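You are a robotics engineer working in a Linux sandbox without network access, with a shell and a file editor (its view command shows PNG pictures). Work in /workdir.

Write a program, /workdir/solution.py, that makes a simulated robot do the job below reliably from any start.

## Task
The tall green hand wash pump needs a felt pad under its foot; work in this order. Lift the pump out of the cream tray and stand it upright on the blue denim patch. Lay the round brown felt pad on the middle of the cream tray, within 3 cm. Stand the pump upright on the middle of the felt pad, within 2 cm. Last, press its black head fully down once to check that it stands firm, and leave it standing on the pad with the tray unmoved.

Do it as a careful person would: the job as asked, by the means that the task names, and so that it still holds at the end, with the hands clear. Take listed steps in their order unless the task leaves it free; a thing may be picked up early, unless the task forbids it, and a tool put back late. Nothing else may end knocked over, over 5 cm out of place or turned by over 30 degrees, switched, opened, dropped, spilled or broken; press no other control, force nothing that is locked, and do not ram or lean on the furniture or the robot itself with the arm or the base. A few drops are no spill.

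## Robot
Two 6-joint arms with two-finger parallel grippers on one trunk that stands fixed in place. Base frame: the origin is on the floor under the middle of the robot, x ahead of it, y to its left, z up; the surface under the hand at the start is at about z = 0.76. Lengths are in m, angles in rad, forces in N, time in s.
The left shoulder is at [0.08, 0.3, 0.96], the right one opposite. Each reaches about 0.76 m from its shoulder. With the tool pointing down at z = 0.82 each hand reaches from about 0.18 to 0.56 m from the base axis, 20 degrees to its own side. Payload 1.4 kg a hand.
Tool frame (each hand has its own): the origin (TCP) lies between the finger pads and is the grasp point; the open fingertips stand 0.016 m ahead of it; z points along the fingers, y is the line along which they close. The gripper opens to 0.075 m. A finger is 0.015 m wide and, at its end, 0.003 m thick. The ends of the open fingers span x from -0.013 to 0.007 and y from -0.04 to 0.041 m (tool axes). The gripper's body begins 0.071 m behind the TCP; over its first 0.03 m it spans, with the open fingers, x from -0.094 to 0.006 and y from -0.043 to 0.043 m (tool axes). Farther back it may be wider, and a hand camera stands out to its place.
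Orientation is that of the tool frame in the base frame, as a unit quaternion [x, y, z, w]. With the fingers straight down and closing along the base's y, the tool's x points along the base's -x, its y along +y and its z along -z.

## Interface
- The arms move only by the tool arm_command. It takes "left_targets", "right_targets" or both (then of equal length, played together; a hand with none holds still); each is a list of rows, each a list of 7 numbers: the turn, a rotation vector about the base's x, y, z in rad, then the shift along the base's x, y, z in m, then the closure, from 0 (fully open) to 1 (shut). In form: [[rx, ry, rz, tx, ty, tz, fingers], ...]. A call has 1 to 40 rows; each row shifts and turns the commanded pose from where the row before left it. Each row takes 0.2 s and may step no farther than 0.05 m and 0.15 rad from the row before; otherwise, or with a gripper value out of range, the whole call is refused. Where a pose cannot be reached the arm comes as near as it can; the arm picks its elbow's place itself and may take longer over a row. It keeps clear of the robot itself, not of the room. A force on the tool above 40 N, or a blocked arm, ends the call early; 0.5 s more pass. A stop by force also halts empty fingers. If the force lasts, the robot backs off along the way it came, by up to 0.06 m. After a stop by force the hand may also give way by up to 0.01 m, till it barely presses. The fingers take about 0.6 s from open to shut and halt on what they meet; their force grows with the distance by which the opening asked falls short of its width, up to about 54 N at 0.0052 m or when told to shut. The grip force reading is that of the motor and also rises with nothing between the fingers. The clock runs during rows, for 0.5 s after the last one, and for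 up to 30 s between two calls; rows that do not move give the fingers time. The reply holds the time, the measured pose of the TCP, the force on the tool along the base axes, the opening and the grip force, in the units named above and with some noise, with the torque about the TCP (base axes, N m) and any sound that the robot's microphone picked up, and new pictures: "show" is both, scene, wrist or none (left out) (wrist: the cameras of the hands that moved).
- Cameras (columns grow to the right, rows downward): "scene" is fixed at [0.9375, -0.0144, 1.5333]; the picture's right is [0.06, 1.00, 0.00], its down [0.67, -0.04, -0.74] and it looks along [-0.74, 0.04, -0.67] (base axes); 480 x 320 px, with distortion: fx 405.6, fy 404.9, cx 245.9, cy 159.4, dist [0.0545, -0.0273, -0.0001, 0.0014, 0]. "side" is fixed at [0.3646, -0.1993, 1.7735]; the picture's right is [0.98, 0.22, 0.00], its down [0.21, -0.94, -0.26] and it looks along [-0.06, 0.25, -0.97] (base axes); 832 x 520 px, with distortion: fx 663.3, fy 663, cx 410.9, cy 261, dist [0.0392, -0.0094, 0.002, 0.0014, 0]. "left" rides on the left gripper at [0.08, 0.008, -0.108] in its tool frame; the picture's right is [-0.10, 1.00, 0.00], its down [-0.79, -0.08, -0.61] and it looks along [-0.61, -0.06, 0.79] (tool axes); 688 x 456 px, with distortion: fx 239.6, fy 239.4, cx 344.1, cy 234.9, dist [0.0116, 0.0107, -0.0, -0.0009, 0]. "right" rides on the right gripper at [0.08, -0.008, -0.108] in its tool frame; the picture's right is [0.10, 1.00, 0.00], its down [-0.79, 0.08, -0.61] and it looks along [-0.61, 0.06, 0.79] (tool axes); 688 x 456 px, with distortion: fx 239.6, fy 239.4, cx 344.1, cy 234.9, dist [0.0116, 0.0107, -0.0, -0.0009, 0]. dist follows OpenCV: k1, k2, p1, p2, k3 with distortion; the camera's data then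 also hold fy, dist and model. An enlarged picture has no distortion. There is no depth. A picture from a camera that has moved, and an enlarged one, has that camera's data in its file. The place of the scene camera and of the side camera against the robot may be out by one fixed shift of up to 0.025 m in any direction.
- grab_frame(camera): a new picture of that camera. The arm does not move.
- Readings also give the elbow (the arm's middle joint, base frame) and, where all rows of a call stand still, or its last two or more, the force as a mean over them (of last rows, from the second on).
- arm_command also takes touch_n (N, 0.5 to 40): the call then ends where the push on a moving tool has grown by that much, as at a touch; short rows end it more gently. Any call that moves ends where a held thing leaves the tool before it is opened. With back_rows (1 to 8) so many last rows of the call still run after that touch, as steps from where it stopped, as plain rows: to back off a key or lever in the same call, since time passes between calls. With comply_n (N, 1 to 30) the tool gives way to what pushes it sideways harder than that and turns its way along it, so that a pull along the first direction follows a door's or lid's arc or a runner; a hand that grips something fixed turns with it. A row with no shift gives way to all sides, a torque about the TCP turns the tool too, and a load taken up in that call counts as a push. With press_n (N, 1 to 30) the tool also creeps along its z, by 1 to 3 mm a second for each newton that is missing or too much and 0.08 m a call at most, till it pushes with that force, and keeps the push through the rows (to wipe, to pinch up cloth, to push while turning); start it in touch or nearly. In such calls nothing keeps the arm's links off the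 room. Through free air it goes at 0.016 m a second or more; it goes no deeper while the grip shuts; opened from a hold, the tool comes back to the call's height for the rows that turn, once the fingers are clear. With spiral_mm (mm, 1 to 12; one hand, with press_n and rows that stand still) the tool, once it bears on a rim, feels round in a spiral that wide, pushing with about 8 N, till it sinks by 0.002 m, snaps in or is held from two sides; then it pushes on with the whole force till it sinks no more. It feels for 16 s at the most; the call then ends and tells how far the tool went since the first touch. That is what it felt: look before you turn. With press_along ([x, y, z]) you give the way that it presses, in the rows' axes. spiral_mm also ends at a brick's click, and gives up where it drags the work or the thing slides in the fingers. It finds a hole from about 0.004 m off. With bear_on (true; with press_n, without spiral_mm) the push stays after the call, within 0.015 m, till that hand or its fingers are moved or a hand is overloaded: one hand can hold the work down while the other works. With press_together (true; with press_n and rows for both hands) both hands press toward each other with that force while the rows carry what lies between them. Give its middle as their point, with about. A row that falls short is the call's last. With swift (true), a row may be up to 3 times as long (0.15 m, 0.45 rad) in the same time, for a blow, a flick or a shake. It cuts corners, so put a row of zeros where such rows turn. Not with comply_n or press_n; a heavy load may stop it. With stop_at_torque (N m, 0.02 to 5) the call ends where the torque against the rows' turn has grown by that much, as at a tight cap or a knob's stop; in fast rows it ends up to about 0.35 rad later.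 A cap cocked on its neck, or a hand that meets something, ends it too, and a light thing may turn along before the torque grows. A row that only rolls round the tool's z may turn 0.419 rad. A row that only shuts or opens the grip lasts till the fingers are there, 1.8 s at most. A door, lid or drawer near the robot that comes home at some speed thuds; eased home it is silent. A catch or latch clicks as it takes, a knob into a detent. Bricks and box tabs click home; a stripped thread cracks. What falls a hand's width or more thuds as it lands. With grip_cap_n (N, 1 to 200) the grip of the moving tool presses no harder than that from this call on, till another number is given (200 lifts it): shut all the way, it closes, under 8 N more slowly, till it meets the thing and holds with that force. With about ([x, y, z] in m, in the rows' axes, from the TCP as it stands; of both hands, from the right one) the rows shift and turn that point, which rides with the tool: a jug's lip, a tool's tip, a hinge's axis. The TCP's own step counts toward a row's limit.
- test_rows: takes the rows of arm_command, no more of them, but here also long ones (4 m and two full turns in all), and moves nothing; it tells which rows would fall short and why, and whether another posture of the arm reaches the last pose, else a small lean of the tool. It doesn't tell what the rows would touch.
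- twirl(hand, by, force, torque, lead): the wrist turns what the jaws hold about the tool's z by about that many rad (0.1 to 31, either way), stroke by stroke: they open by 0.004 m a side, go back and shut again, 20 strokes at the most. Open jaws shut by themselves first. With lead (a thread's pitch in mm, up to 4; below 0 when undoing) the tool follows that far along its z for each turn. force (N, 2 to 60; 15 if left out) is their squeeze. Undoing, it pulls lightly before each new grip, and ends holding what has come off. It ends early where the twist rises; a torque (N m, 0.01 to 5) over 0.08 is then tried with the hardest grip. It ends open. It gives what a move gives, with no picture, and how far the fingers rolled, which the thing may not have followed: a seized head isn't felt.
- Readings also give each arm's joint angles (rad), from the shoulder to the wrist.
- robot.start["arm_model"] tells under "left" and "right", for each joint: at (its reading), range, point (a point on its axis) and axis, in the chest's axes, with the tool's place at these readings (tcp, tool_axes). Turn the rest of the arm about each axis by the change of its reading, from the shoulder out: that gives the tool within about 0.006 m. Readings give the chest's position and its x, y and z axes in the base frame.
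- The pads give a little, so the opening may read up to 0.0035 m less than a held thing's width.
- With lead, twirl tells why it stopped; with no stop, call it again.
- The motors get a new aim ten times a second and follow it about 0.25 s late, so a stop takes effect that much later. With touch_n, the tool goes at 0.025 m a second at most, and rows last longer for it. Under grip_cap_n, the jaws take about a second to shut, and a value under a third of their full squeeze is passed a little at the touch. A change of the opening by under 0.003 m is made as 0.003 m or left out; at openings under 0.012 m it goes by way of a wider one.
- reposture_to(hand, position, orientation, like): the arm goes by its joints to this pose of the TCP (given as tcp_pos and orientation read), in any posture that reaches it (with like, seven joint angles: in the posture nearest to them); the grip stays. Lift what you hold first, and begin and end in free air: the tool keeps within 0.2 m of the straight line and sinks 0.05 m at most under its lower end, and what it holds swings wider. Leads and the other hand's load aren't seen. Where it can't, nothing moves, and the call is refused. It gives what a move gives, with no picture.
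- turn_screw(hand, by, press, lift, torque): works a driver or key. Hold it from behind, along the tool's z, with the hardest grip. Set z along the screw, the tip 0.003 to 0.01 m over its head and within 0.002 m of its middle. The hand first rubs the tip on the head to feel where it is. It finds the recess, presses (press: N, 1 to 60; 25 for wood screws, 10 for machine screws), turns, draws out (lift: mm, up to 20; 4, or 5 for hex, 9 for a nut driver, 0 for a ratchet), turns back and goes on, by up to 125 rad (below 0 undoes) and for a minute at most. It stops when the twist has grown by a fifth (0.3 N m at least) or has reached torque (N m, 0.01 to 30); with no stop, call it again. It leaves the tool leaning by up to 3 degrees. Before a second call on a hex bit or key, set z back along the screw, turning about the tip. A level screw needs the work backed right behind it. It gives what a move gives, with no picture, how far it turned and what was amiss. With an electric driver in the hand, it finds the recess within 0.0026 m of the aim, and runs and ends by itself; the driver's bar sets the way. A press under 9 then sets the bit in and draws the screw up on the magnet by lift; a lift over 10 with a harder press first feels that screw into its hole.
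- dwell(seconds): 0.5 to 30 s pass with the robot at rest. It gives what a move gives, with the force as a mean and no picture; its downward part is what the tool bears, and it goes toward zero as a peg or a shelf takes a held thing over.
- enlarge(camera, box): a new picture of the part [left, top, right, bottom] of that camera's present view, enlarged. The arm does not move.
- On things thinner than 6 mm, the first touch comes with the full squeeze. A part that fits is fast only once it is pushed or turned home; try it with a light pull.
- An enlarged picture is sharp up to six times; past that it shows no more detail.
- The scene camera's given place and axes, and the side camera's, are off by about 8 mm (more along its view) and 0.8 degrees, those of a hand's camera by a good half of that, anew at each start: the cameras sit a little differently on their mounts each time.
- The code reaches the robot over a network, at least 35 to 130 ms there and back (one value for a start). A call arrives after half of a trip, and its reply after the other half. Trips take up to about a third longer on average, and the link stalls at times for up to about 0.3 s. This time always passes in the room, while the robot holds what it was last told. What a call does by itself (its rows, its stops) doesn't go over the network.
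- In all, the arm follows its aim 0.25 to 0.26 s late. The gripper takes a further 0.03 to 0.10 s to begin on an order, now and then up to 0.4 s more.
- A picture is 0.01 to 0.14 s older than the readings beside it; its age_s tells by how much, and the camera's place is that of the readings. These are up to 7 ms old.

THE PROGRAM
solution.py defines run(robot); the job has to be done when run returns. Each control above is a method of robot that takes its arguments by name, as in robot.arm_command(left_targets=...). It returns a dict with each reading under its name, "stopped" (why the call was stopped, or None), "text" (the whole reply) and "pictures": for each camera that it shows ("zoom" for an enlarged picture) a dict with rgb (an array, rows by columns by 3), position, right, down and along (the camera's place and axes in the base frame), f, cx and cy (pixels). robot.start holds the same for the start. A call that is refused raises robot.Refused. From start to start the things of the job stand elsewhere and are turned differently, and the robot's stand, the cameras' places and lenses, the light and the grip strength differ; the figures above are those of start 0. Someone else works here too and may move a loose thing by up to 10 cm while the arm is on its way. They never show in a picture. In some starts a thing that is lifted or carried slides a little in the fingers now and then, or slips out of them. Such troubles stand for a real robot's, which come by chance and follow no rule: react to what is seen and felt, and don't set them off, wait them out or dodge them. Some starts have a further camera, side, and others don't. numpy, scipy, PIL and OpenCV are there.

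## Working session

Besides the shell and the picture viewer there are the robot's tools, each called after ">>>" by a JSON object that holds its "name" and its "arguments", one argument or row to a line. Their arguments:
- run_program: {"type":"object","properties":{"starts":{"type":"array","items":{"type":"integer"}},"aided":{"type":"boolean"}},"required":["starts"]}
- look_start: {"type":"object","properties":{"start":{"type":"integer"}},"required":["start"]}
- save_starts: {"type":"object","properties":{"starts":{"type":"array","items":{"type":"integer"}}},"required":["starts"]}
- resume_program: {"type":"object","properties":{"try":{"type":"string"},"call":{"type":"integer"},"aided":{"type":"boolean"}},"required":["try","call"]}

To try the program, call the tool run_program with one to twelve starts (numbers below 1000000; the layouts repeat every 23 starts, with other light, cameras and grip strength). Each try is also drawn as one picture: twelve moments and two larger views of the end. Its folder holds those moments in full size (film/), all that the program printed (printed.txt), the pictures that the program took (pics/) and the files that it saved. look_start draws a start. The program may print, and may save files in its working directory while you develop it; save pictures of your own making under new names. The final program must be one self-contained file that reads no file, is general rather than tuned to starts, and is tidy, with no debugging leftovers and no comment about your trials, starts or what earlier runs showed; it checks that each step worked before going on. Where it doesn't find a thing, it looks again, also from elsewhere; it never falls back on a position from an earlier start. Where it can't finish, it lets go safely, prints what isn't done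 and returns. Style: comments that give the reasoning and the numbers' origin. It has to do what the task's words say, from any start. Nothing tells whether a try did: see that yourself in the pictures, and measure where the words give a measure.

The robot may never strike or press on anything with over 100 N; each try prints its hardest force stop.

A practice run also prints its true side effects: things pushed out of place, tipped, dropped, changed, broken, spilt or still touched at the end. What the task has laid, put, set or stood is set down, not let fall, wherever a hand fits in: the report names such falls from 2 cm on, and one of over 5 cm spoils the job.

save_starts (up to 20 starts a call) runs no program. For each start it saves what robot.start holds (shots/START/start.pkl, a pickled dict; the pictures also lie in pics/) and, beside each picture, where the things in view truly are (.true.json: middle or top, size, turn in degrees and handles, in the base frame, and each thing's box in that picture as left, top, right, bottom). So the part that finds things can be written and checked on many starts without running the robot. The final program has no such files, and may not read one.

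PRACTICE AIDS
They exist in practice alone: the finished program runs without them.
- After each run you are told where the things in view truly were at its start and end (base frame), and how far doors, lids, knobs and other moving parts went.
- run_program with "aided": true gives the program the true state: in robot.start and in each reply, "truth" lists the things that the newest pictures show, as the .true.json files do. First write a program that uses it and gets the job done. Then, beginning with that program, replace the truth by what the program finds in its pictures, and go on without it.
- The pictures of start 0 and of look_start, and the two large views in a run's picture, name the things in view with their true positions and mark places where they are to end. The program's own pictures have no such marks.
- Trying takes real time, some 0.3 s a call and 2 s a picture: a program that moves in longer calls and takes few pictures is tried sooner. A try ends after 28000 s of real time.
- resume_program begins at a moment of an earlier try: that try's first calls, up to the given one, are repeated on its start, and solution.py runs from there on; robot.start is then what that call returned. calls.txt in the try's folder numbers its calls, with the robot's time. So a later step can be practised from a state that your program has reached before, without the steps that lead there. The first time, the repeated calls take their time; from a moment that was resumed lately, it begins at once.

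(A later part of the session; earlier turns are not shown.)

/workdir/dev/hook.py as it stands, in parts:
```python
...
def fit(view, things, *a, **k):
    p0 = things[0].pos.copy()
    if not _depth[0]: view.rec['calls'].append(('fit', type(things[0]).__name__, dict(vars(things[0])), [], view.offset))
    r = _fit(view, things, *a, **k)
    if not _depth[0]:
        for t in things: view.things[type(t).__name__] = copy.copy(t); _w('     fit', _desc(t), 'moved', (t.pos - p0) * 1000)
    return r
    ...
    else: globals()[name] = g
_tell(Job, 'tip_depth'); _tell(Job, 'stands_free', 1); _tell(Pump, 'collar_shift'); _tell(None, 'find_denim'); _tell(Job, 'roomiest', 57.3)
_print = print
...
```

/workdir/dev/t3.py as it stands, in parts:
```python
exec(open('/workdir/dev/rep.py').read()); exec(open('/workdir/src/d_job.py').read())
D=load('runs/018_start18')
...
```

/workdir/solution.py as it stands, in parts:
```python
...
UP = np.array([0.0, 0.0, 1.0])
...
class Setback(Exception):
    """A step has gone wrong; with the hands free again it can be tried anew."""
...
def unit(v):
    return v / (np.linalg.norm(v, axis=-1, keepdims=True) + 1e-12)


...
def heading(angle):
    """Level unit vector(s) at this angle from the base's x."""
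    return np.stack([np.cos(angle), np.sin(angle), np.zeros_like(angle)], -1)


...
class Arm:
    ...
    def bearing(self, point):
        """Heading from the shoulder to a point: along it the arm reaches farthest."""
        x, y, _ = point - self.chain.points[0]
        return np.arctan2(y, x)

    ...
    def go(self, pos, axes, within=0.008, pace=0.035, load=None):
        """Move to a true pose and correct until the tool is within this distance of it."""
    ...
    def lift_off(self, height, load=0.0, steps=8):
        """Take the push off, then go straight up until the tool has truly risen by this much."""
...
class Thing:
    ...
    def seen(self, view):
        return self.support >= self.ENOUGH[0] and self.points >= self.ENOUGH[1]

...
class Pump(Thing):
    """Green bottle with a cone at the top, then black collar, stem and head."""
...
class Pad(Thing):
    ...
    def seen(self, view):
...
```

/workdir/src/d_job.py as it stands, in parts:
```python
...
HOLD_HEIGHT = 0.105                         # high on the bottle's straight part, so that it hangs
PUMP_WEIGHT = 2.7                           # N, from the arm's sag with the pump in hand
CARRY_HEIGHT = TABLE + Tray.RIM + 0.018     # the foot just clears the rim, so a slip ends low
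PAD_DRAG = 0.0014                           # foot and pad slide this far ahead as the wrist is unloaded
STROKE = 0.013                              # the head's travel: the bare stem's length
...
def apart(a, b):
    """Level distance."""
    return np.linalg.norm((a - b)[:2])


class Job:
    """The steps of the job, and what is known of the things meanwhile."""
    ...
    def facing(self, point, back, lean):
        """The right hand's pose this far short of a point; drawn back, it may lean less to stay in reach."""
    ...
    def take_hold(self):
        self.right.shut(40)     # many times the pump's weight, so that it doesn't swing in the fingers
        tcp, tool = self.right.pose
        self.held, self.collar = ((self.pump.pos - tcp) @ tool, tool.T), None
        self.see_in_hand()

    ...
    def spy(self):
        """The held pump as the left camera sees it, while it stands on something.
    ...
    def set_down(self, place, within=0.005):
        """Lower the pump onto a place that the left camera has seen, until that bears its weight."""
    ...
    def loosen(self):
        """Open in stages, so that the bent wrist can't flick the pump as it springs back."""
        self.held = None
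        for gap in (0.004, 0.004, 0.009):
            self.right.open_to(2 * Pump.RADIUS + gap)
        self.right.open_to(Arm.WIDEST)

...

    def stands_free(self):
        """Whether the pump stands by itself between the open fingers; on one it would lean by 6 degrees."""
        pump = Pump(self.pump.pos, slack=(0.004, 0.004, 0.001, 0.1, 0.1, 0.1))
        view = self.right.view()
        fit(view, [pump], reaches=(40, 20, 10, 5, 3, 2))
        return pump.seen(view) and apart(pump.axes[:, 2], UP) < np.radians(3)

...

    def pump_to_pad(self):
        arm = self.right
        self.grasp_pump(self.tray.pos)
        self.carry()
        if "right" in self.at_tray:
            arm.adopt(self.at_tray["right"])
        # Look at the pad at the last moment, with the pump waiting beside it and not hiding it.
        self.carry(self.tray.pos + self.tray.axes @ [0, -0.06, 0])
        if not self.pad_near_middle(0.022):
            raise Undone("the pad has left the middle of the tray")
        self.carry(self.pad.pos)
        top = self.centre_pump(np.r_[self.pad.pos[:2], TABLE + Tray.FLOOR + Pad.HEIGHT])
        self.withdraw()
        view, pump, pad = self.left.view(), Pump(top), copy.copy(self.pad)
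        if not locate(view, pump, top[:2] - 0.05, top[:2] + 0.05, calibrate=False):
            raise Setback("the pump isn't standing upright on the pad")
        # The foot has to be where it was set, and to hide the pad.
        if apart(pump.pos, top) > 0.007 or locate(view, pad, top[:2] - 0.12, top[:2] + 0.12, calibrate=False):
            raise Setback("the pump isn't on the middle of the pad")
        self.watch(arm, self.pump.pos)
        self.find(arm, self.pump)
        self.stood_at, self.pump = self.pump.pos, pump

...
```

```bash
cd /workdir && python3 - <<'P'
p='src/d_job.py'; s=open(p).read()
def rep(a,b,n=1):
    global s
    assert s.count(a)==n,(a,s.count(a)); s=s.replace(a,b)
def between(a,b,new):
    global s
    i=s.index(a); j=s.index(b,i); s=s[:i]+new+s[j:]
between('    def stands_free(self):','    def pump_to_pad(self):','''    def leans(self, arm, pump):
        """Whether a camera sees the pump lean across its sight: keeled over, it leans by 4 degrees or more."""
        view = arm.view()
        pump.slack = np.array([0.004, 0.004, 0.001, 0.1, 0.1, 0.1])
        sight = pump.pos + HOLD_HEIGHT * UP - view.eye
        # Between the open fingers its top can go 0.014 m either way.
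        fit(view, [pump], reaches=np.geomspace(0.018 * view.focal[0] / np.linalg.norm(sight), 2, 7))
        return not pump.seen(view) or abs(pump.axes[:, 2] @ unit(np.cross(UP, sight))) > np.radians(2.5)

    def centre_pump(self, top):
        """Set the held pump on the pad's top and open the fingers; returns where that top has got to.

        The pad is soft and narrower than the foot.  From about 0.006 m off its
        middle the pump keels over, and if it is let go tilted it rocks over.
        """
        arm = self.right
        for allowed in (0.0025, 0.003, 0.003, 0.004):
            top = top + PAD_DRAG * heading(arm.bearing(top))
            self.set_down(top, 0.001)
            pump = self.spy()
            if apart(pump.pos, top) < allowed and apart(pump.axes[:, 2], UP) < np.radians(1.2):
                break
            arm.lift_off(0.004, PUMP_WEIGHT)
        else:
            raise Setback("the pump keeps missing the middle of the pad")
        self.loosen()
        # Check while the fingers are still round it and can take it again.
        if self.leans(self.left, pump) or self.leans(arm, Pump(self.pump.pos)):
            arm.go(*self.facing(self.pump.pos + HOLD_HEIGHT * pump.axes[:, 2], 0, self.lean), 0.003, 0.01)
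            self.take_hold()
            self.spy()
            raise Setback("the pump leans on the pad")
        return top

''')
rep("PAD_DRAG = 0.0014 ","PAD_DRAG = 0.0016 ")
open(p,'w').write(s)
P
sed -i "s/_tell(Job, 'stands_free', 1)/_tell(Job, 'leans', 1)/" dev/hook.py
cat > dev/t_keel.py <<'P'

_cp = Job.centre_pump; _cnt = [0]
def _cp2(self, top):
    _cnt[0] += 1
    if _cnt[0] == 1:
        a = np.random.default_rng().uniform(0, 2 * np.pi); off = 0.0105 * heading(np.array(a)); _print('OFF', off * 1000)
        top = top + off
    return _cp(self, top)
Job.centre_pump = _cp2
P
./build.sh && cat dev/t_keel.py >> solution.py && cd /tmp/imp && python3 -c "import runpy; runpy.run_path('/workdir/solution.py')"
```

```text
1396 lines
```

>>> {"name": "run_program", "arguments": {
  "starts": [0,2,5,6,10,13],
  "aided": true
}}

```text
start 0: the program ran to its end; ended at 303 s after 264 calls; force stops 0; side effects: hand wash tipped; picture: runs/036_start0/film.png
truly, at the start (base frame, m): hand wash pump middle [0.435, 0.05, 0.84], turned 90.0 degrees; denim patch middle [0.432, -0.218, 0.763], its own corners [[0.519, -0.27, 0.763], [0.505, -0.153, 0.765], [0.348, -0.168, 0.763], [0.362, -0.285, 0.763]], 100% lying open; felt pad middle [0.432, 0.267, 0.762], turned -151.0 degrees; guest tray middle [0.435, 0.05, 0.777], turned 90.0 degrees; hand wash pump head middle [0.442, 0.05, 0.939], slid to -0.0 (shut 0.0, open 0.013); red wool cake middle [0.406, 0.4, 0.79], turned -90.0 degrees; sewing machine sew key middle [0.586, -0.398, 0.925], slid to -0.0 (shut 0.0, open 0.002); sewing machine foot lifter middle [0.626, -0.353, 0.943], turned to 40.0 degrees (shut 0.0, open 40.0); wool winder crank middle [0.479, 0.56, 0.829], turned to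 0.0 degrees (shut 0.0, open 180.0); wool winder spindle middle [0.536, 0.56, 0.873], turned to 0.0 degrees (shut 0.0, open 90.0); white bobbin middle [0.686, -0.22, 0.766], turned 90.0 degrees; blue thread spool middle [0.666, -0.14, 0.781], turned 90.0 degrees; sewing machine middle [0.626, -0.53, 0.899], turned -90.0 degrees; button press ram middle [0.701, 0.129, 0.937], slid to 0.0 (shut 0.0, open 0.076); brass thimble middle [0.626, -0.06, 0.771], turned 90.0 degrees; bare steel bobbin middle [0.736, -0.26, 0.766], turned 90.0 degrees
truly, at the end (base frame, m): hand wash pump middle [0.588, 0.128, 0.783], turned 159.0 degrees; denim patch middle [0.432, -0.218, 0.763], its own corners [[0.519, -0.27, 0.763], [0.505, -0.153, 0.765], [0.348, -0.168, 0.763], [0.362, -0.285, 0.763]], 100% lying open; felt pad middle [0.439, 0.056, 0.766], turned -175.0 degrees; guest tray middle [0.437, 0.051, 0.777], turned 89.0 degrees; hand wash pump head middle [0.63, 0.218, 0.78], slid to -0.0 (shut 0.0, open 0.013); button press lever middle [0.629, 0.098, 1.082], turned to 0.0 degrees (shut 0.0, open 66.0); red wool cake middle [0.406, 0.4, 0.79], turned -90.0 degrees; brass thimble middle [0.626, -0.06, 0.771], turned 90.0 degrees; button press ram middle [0.701, 0.129, 0.937], slid to 0.0 (shut 0.0, open 0.076); blue thread spool middle [0.666, -0.14, 0.781], turned 90.0 degrees
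truly, parts that move: hand wash pump head slides from 0 (shut) to 13 (open) mm: -0 at the start, -0 to 0.1 on the way, -0 at the end; sewing machine sew key slides from 0 (shut) to 2 (open) mm: -0 at the start, -0 to -0 on the way, -0 at the end; sewing machine foot lifter turns from 0 (shut) to 40 (open) degrees: 40 at the start, 40 to 40 on the way, 40 at the end; wool winder crank turns from 0 (shut) to 180 (open) degrees: 0 at the start, 0 to 0 on the way, 0 at the end; wool winder spindle turns from 0 (shut) to 90 (open) degrees: 0 at the start, 0 to 0 on the way, 0 at the end; button press ram slides from 0 (shut) to 76 (open) mm: 0 at the start, 0 to 0 on the way, 0 at the end; button press lever turns from 0 (shut) to 66 (open) degrees: 0 at the start, 0 to 0 on the way, 0 at the end; bobbin winder switch turns from -7 (shut) to 7 (open) degrees: -7 at the start, -7 to -7 on the way, -7 at the end
Setback: the pad isn't where it was.
OFF [7.4 7.4 0. ]
Setback: the pump isn't in the fingers.
Setback: can't see the pump.
Setback: can't see the pump.
Setback: can't see the pump.
Setback: can't see the pump.
Setback: can't see the pump.
Setback: can't see the pump.
Setback: can't see the pump.
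Setback: can't see the pump.
Setback: can't see the pump.
Setback: can't see the pump.
Setback: can't see the pump.
Not done: stand the pump on the middle of the pad; press the pump's head fully down; leave the pump on the pad with the tray unmoved.
calls 264 pics 92 time 302.8

start 2: the program ran to its end; ended at 281 s after 240 calls; force stops 0; side effects: none; picture: runs/036_start2/film.png
truly, at the start (base frame, m): hand wash pump middle [0.485, 0.05, 0.84], turned 90.0 degrees; denim patch middle [0.482, -0.218, 0.763], its own corners [[0.569, -0.27, 0.763], [0.555, -0.153, 0.765], [0.398, -0.168, 0.763], [0.412, -0.285, 0.763]], 100% lying open; felt pad middle [0.535, 0.208, 0.762], turned 11.0 degrees; guest tray middle [0.485, 0.05, 0.777], turned 90.0 degrees; hand wash pump head middle [0.492, 0.05, 0.939], slid to -0.0 (shut 0.0, open 0.013); red wool cake middle [0.456, 0.4, 0.79], turned -90.0 degrees; sewing machine sew key middle [0.636, -0.398, 0.925], slid to -0.0 (shut 0.0, open 0.002); sewing machine foot lifter middle [0.676, -0.353, 0.943], turned to 40.0 degrees (shut 0.0, open 40.0); sewing machine presser foot middle [0.678, -0.398, 0.852], slid to 0.016 (shut 0.0, open 0.016); wool winder crank middle [0.529, 0.56, 0.829], turned to 0.0 degrees (shut 0.0, open 180.0); wool winder spindle middle [0.586, 0.56, 0.873], turned to 0.0 degrees (shut 0.0, open 90.0); white bobbin middle [0.736, -0.22, 0.766], turned 90.0 degrees; blue thread spool middle [0.716, -0.14, 0.781], turned 90.0 degrees; sewing machine middle [0.676, -0.53, 0.899], turned -90.0 degrees; brass thimble middle [0.676, -0.06, 0.771], turned 90.0 degrees; button press lever middle [0.679, 0.098, 1.082], turned to 0.0 degrees (shut 0.0, open 66.0)
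truly, at the end (base frame, m): hand wash pump middle [0.487, 0.059, 0.844], turned 94.0 degrees; denim patch middle [0.482, -0.218, 0.763], its own corners [[0.569, -0.27, 0.763], [0.555, -0.153, 0.765], [0.398, -0.168, 0.763], [0.412, -0.285, 0.763]], 100% lying open; felt pad middle [0.488, 0.057, 0.766], turned 54.0 degrees; guest tray middle [0.485, 0.05, 0.777], turned 90.0 degrees; hand wash pump head middle [0.494, 0.06, 0.943], slid to -0.0 (shut 0.0, open 0.013); red wool cake middle [0.456, 0.4, 0.79], turned -90.0 degrees; button press lever middle [0.679, 0.098, 1.082], turned to 0.0 degrees (shut 0.0, open 66.0); brass thimble middle [0.676, -0.06, 0.771], turned 90.0 degrees; blue thread spool middle [0.716, -0.14, 0.781], turned 90.0 degrees; button press ram middle [0.751, 0.129, 0.937], slid to 0.0 (shut 0.0, open 0.076); sewing machine foot lifter middle [0.676, -0.353, 0.943], turned to 40.0 degrees (shut 0.0, open 40.0); sewing machine sew key middle [0.636, -0.398, 0.925], slid to -0.0 (shut 0.0, open 0.002)
truly, parts that move: hand wash pump head slides from 0 (shut) to 13 (open) mm: -0 at the start, -0 to 13 on the way, -0 at the end; sewing machine sew key slides from 0 (shut) to 2 (open) mm: -0 at the start, -0 to -0 on the way, -0 at the end; sewing machine foot lifter turns from 0 (shut) to 40 (open) degrees: 40 at the start, 40 to 40 on the way, 40 at the end; sewing machine presser foot slides from 0 (shut) to 16 (open) mm: 16 at the start, 16 to 16 on the way, 16 at the end; wool winder crank turns from 0 (shut) to 180 (open) degrees: 0 at the start, 0 to 0 on the way, 0 at the end; wool winder spindle turns from 0 (shut) to 90 (open) degrees: 0 at the start, 0 to 0 on the way, 0 at the end; button press lever turns from 0 (shut) to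 66 (open) degrees: 0 at the start, 0 to 0 on the way, 0 at the end; button press ram slides from 0 (shut) to 76 (open) mm: 0 at the start, 0 to 0 on the way, 0 at the end
OFF [-9.4  4.7  0. ]
Setback: the pump leans on the pad.
Finished.
calls 240 pics 72 time 280.2

start 5: the program ran to its end; ended at 358 s after 336 calls; force stops 0; side effects: none; picture: runs/036_start5/film.png
truly, at the start (base frame, m): hand wash pump middle [0.485, 0.05, 0.84], turned 90.0 degrees; denim patch middle [0.482, -0.218, 0.763], its own corners [[0.569, -0.27, 0.763], [0.555, -0.153, 0.765], [0.398, -0.168, 0.763], [0.412, -0.285, 0.763]], 100% lying open; felt pad middle [0.5, 0.219, 0.762], turned -129.0 degrees; guest tray middle [0.485, 0.05, 0.777], turned 90.0 degrees; hand wash pump head middle [0.492, 0.05, 0.939], slid to -0.0 (shut 0.0, open 0.013); red wool cake middle [0.456, 0.4, 0.79], turned -90.0 degrees; sewing machine sew key middle [0.636, -0.398, 0.925], slid to -0.0 (shut 0.0, open 0.002); sewing machine foot lifter middle [0.676, -0.353, 0.943], turned to 40.0 degrees (shut 0.0, open 40.0); wool winder crank middle [0.529, 0.56, 0.829], turned to 0.0 degrees (shut 0.0, open 180.0); sewing machine presser foot middle [0.678, -0.398, 0.852], slid to 0.016 (shut 0.0, open 0.016); wool winder spindle middle [0.586, 0.56, 0.873], turned to 0.0 degrees (shut 0.0, open 90.0); white bobbin middle [0.736, -0.22, 0.766], turned 90.0 degrees; blue thread spool middle [0.716, -0.14, 0.781], turned 90.0 degrees; sewing machine middle [0.676, -0.53, 0.899], turned -90.0 degrees; brass thimble middle [0.676, -0.06, 0.771], turned 90.0 degrees; button press ram middle [0.751, 0.129, 0.937], slid to 0.0 (shut 0.0, open 0.076)
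truly, at the end (base frame, m): hand wash pump middle [0.493, 0.057, 0.844], turned 92.0 degrees; denim patch middle [0.482, -0.218, 0.763], its own corners [[0.569, -0.27, 0.763], [0.555, -0.153, 0.765], [0.398, -0.168, 0.763], [0.412, -0.285, 0.763]], 100% lying open; felt pad middle [0.49, 0.056, 0.766], turned -129.0 degrees; guest tray middle [0.485, 0.05, 0.777], turned 90.0 degrees; hand wash pump head middle [0.5, 0.058, 0.943], slid to -0.0 (shut 0.0, open 0.013); red wool cake middle [0.456, 0.4, 0.79], turned -90.0 degrees; button press lever middle [0.679, 0.098, 1.082], turned to 0.0 degrees (shut 0.0, open 66.0); brass thimble middle [0.676, -0.06, 0.771], turned 90.0 degrees; blue thread spool middle [0.716, -0.14, 0.781], turned 90.0 degrees; button press ram middle [0.751, 0.129, 0.937], slid to 0.0 (shut 0.0, open 0.076); sewing machine foot lifter middle [0.676, -0.353, 0.943], turned to 40.0 degrees (shut 0.0, open 40.0); sewing machine sew key middle [0.636, -0.398, 0.925], slid to -0.0 (shut 0.0, open 0.002)
truly, parts that move: hand wash pump head slides from 0 (shut) to 13 (open) mm: -0 at the start, -0 to 13 on the way, -0 at the end; sewing machine sew key slides from 0 (shut) to 2 (open) mm: -0 at the start, -0 to -0 on the way, -0 at the end; sewing machine foot lifter turns from 0 (shut) to 40 (open) degrees: 40 at the start, 40 to 40 on the way, 40 at the end; wool winder crank turns from 0 (shut) to 180 (open) degrees: 0 at the start, 0 to 0 on the way, 0 at the end; sewing machine presser foot slides from 0 (shut) to 16 (open) mm: 16 at the start, 16 to 16 on the way, 16 at the end; wool winder spindle turns from 0 (shut) to 90 (open) degrees: 0 at the start, 0 to 0 on the way, 0 at the end; button press ram slides from 0 (shut) to 76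 (open) mm: 0 at the start, 0 to 0 on the way, 0 at the end; button press lever turns from 0 (shut) to 66 (open) degrees: 0 at the start, 0 to 0 on the way, 0 at the end
OFF [-10.1   2.9   0. ]
Setback: the pump leans on the pad.
Finished.
calls 336 pics 75 time 357.8

start 6: the program ran to its end; ended at 348 s after 298 calls; force stops 0; side effects: none; picture: runs/036_start6/film.png
truly, at the start (base frame, m): hand wash pump middle [0.535, 0.05, 0.84], turned 90.0 degrees; denim patch middle [0.532, -0.218, 0.763], its own corners [[0.619, -0.27, 0.763], [0.605, -0.153, 0.765], [0.448, -0.168, 0.763], [0.462, -0.285, 0.763]], 100% lying open; felt pad middle [0.437, 0.263, 0.762], turned 77.0 degrees; guest tray middle [0.535, 0.05, 0.777], turned 90.0 degrees; hand wash pump head middle [0.542, 0.05, 0.939], slid to -0.0 (shut 0.0, open 0.013); red wool cake middle [0.506, 0.4, 0.79], turned -90.0 degrees; sewing machine sew key middle [0.686, -0.398, 0.925], slid to -0.0 (shut 0.0, open 0.002); wool winder crank middle [0.579, 0.56, 0.829], turned to 0.0 degrees (shut 0.0, open 180.0); sewing machine needle bar middle [0.714, -0.398, 0.88], slid to 0.0003 (shut 0.0, open 0.015); sewing machine foot lifter middle [0.726, -0.353, 0.943], turned to 40.0 degrees (shut 0.0, open 40.0); sewing machine presser foot middle [0.728, -0.398, 0.852], slid to 0.016 (shut 0.0, open 0.016); wool winder spindle middle [0.636, 0.56, 0.873], turned to 0.0 degrees (shut 0.0, open 90.0); white bobbin middle [0.786, -0.22, 0.766], turned 90.0 degrees; sewing machine middle [0.726, -0.53, 0.899], turned -90.0 degrees; blue thread spool middle [0.766, -0.14, 0.781], turned 90.0 degrees; brass thimble middle [0.726, -0.06, 0.771], turned 90.0 degrees
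truly, at the end (base frame, m): hand wash pump middle [0.531, 0.052, 0.844], turned 92.0 degrees; denim patch middle [0.532, -0.218, 0.763], its own corners [[0.619, -0.27, 0.763], [0.605, -0.153, 0.765], [0.448, -0.168, 0.763], [0.462, -0.285, 0.763]], 100% lying open; felt pad middle [0.531, 0.049, 0.766], turned 51.0 degrees; guest tray middle [0.535, 0.05, 0.777], turned 90.0 degrees; hand wash pump head middle [0.538, 0.053, 0.943], slid to -0.0 (shut 0.0, open 0.013); red wool cake middle [0.506, 0.4, 0.79], turned -90.0 degrees; button press lever middle [0.729, 0.098, 1.082], turned to 0.0 degrees (shut 0.0, open 66.0); brass thimble middle [0.726, -0.06, 0.771], turned 90.0 degrees; blue thread spool middle [0.766, -0.14, 0.781], turned 90.0 degrees; button press ram middle [0.801, 0.129, 0.937], slid to 0.0 (shut 0.0, open 0.076)
truly, parts that move: hand wash pump head slides from 0 (shut) to 13 (open) mm: -0 at the start, -0 to 13 on the way, -0 at the end; sewing machine sew key slides from 0 (shut) to 2 (open) mm: -0 at the start, -0 to -0 on the way, -0 at the end; wool winder crank turns from 0 (shut) to 180 (open) degrees: 0 at the start, 0 to 0 on the way, 0 at the end; sewing machine needle bar slides from 0 (shut) to 15 (open) mm: 0.3 at the start, 0.3 to 0.3 on the way, 0.3 at the end; sewing machine foot lifter turns from 0 (shut) to 40 (open) degrees: 40 at the start, 40 to 40 on the way, 40 at the end; sewing machine presser foot slides from 0 (shut) to 16 (open) mm: 16 at the start, 16 to 16 on the way, 16 at the end; wool winder spindle turns from 0 (shut) to 90 (open) degrees: 0 at the start, 0 to 0 on the way, 0 at the end; button press lever turns from 0 (shut) to 66 (open) degrees: 0 at the start, 0 to 0 on the way, 0 at the end
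OFF [-8.3  6.5  0. ]
Setback: the pump leans on the pad.
Finished.
calls 298 pics 74 time 347.4

start 10: the program ran to its end; ended at 370 s after 309 calls; force stops 0; side effects: hand wash tipped; picture: runs/036_start10/film.png
truly, at the start (base frame, m): hand wash pump middle [0.535, 0.1, 0.84], turned 90.0 degrees; denim patch middle [0.532, -0.168, 0.763], its own corners [[0.619, -0.22, 0.763], [0.605, -0.103, 0.765], [0.448, -0.118, 0.763], [0.462, -0.235, 0.763]], 100% lying open; felt pad middle [0.566, 0.308, 0.762], turned -9.0 degrees; guest tray middle [0.535, 0.1, 0.777], turned 90.0 degrees; hand wash pump head middle [0.542, 0.1, 0.939], slid to -0.0 (shut 0.0, open 0.013); red wool cake middle [0.506, 0.45, 0.79], turned -90.0 degrees; sewing machine sew key middle [0.686, -0.348, 0.925], slid to -0.0 (shut 0.0, open 0.002); sewing machine foot lifter middle [0.726, -0.303, 0.943], turned to 40.0 degrees (shut 0.0, open 40.0); sewing machine presser foot middle [0.728, -0.348, 0.852], slid to 0.016 (shut 0.0, open 0.016); wool winder crank middle [0.579, 0.61, 0.829], turned to 0.0 degrees (shut 0.0, open 180.0); sewing machine middle [0.726, -0.48, 0.899], turned -90.0 degrees; wool winder spindle middle [0.636, 0.61, 0.873], turned to 0.0 degrees (shut 0.0, open 90.0); button press lever middle [0.729, 0.148, 1.082], turned to 0.0 degrees (shut 0.0, open 66.0); sewing machine switch middle [0.668, -0.62, 0.85], turned to -7.0 degrees (shut -7.0, open 7.0); button press ram middle [0.801, 0.179, 0.937], slid to 0.0 (shut 0.0, open 0.076); white bobbin middle [0.786, -0.17, 0.766], turned 90.0 degrees
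truly, at the end (base frame, m): hand wash pump middle [0.622, 0.154, 0.817], turned 130.0 degrees; denim patch middle [0.532, -0.168, 0.763], its own corners [[0.619, -0.22, 0.763], [0.605, -0.103, 0.765], [0.448, -0.118, 0.763], [0.462, -0.235, 0.763]], 100% lying open; felt pad middle [0.537, 0.104, 0.766], turned -45.0 degrees; guest tray middle [0.542, 0.1, 0.777], turned 89.0 degrees; hand wash pump head middle [0.703, 0.208, 0.797], slid to -0.0 (shut 0.0, open 0.013); red wool cake middle [0.506, 0.45, 0.79], turned -90.0 degrees; button press lever middle [0.729, 0.148, 1.082], turned to 0.0 degrees (shut 0.0, open 66.0); brass thimble middle [0.726, -0.01, 0.771], turned 90.0 degrees
truly, parts that move: hand wash pump head slides from 0 (shut) to 13 (open) mm: -0 at the start, -0 to -0 on the way, -0 at the end; sewing machine sew key slides from 0 (shut) to 2 (open) mm: -0 at the start, -0 to -0 on the way, -0 at the end; sewing machine foot lifter turns from 0 (shut) to 40 (open) degrees: 40 at the start, 40 to 40 on the way, 40 at the end; sewing machine presser foot slides from 0 (shut) to 16 (open) mm: 16 at the start, 16 to 16 on the way, 16 at the end; wool winder crank turns from 0 (shut) to 180 (open) degrees: 0 at the start, 0 to 0 on the way, 0 at the end; wool winder spindle turns from 0 (shut) to 90 (open) degrees: 0 at the start, 0 to 0 on the way, 0 at the end; button press lever turns from 0 (shut) to 66 (open) degrees: 0 at the start, 0 to 0 on the way, 0 at the end; sewing machine switch turns from -7 (shut) to 7 (open) degrees: -7 at the start, -7 to -7 on the way, -7 at the end
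OFF [10.5  0.5  0. ]
Setback: the pump isn't in the fingers.
Setback: can't see the pump.
Setback: can't see the pump.
Setback: can't see the pump.
Setback: can't see the pump.
Setback: can't see the pump.
Setback: can't see the pump.
Setback: can't see the pump.
Setback: can't see the pump.
Setback: can't see the pump.
Setback: can't see the pump.
Setback: can't see the pump.
Setback: can't see the pump.
Not done: stand the pump on the middle of the pad; press the pump's head fully down; leave the pump on the pad with the tray unmoved.
calls 309 pics 94 time 369.5

start 13: the program ran to its end; ended at 287 s after 265 calls; force stops 0; side effects: none; picture: runs/036_start13/film.png
truly, at the start (base frame, m): hand wash pump middle [0.435, 0.0, 0.84], turned 90.0 degrees; denim patch middle [0.432, -0.268, 0.763], its own corners [[0.519, -0.32, 0.763], [0.505, -0.203, 0.765], [0.348, -0.218, 0.763], [0.362, -0.335, 0.763]], 100% lying open; felt pad middle [0.36, 0.152, 0.762], turned 84.0 degrees; guest tray middle [0.435, 0.0, 0.777], turned 90.0 degrees; hand wash pump head middle [0.442, 0.0, 0.939], slid to -0.0 (shut 0.0, open 0.013); red wool cake middle [0.406, 0.35, 0.79], turned -90.0 degrees; wool winder crank middle [0.479, 0.51, 0.829], turned to 0.0 degrees (shut 0.0, open 180.0); sewing machine sew key middle [0.586, -0.448, 0.925], slid to -0.0 (shut 0.0, open 0.002); wool winder spindle middle [0.536, 0.51, 0.873], turned to 0.0 degrees (shut 0.0, open 90.0); sewing machine foot lifter middle [0.626, -0.403, 0.943], turned to 40.0 degrees (shut 0.0, open 40.0); sewing machine needle bar middle [0.614, -0.448, 0.88], slid to 0.0003 (shut 0.0, open 0.015); sewing machine presser foot middle [0.628, -0.448, 0.852], slid to 0.016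 (shut 0.0, open 0.016); blue thread spool middle [0.666, -0.19, 0.781], turned 90.0 degrees; white bobbin middle [0.686, -0.27, 0.766], turned 90.0 degrees; brass thimble middle [0.626, -0.11, 0.771], turned 90.0 degrees; bare steel bobbin middle [0.736, -0.31, 0.766], turned 90.0 degrees
truly, at the end (base frame, m): hand wash pump middle [0.379, -0.003, 0.844], turned 96.0 degrees; denim patch middle [0.432, -0.268, 0.763], its own corners [[0.519, -0.32, 0.763], [0.505, -0.203, 0.765], [0.348, -0.218, 0.763], [0.362, -0.335, 0.763]], 100% lying open; felt pad middle [0.378, -0.004, 0.766], turned 117.0 degrees; guest tray middle [0.379, 0.002, 0.777], turned 90.0 degrees; hand wash pump head middle [0.386, -0.003, 0.943], slid to -0.0 (shut 0.0, open 0.013); red wool cake middle [0.406, 0.35, 0.79], turned -90.0 degrees; button press lever middle [0.629, 0.048, 1.082], turned to 0.0 degrees (shut 0.0, open 66.0); brass thimble middle [0.626, -0.11, 0.771], turned 90.0 degrees
truly, parts that move: hand wash pump head slides from 0 (shut) to 13 (open) mm: -0 at the start, -0 to 13 on the way, -0 at the end; wool winder crank turns from 0 (shut) to 180 (open) degrees: 0 at the start, 0 to 0 on the way, 0 at the end; sewing machine sew key slides from 0 (shut) to 2 (open) mm: -0 at the start, -0 to -0 on the way, -0 at the end; wool winder spindle turns from 0 (shut) to 90 (open) degrees: 0 at the start, 0 to 0 on the way, 0 at the end; sewing machine foot lifter turns from 0 (shut) to 40 (open) degrees: 40 at the start, 40 to 40 on the way, 40 at the end; sewing machine needle bar slides from 0 (shut) to 15 (open) mm: 0.3 at the start, 0.3 to 0.3 on the way, 0.3 at the end; sewing machine presser foot slides from 0 (shut) to 16 (open) mm: 16 at the start, 16 to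 16 on the way, 16 at the end; button press lever turns from 0 (shut) to 66 (open) degrees: 0 at the start, 0 to 0 on the way, 0 at the end
OFF [-10.5   0.5   0. ]
Setback: the left camera can't see the held pump.
Finished.
calls 265 pics 76 time 286.9
```

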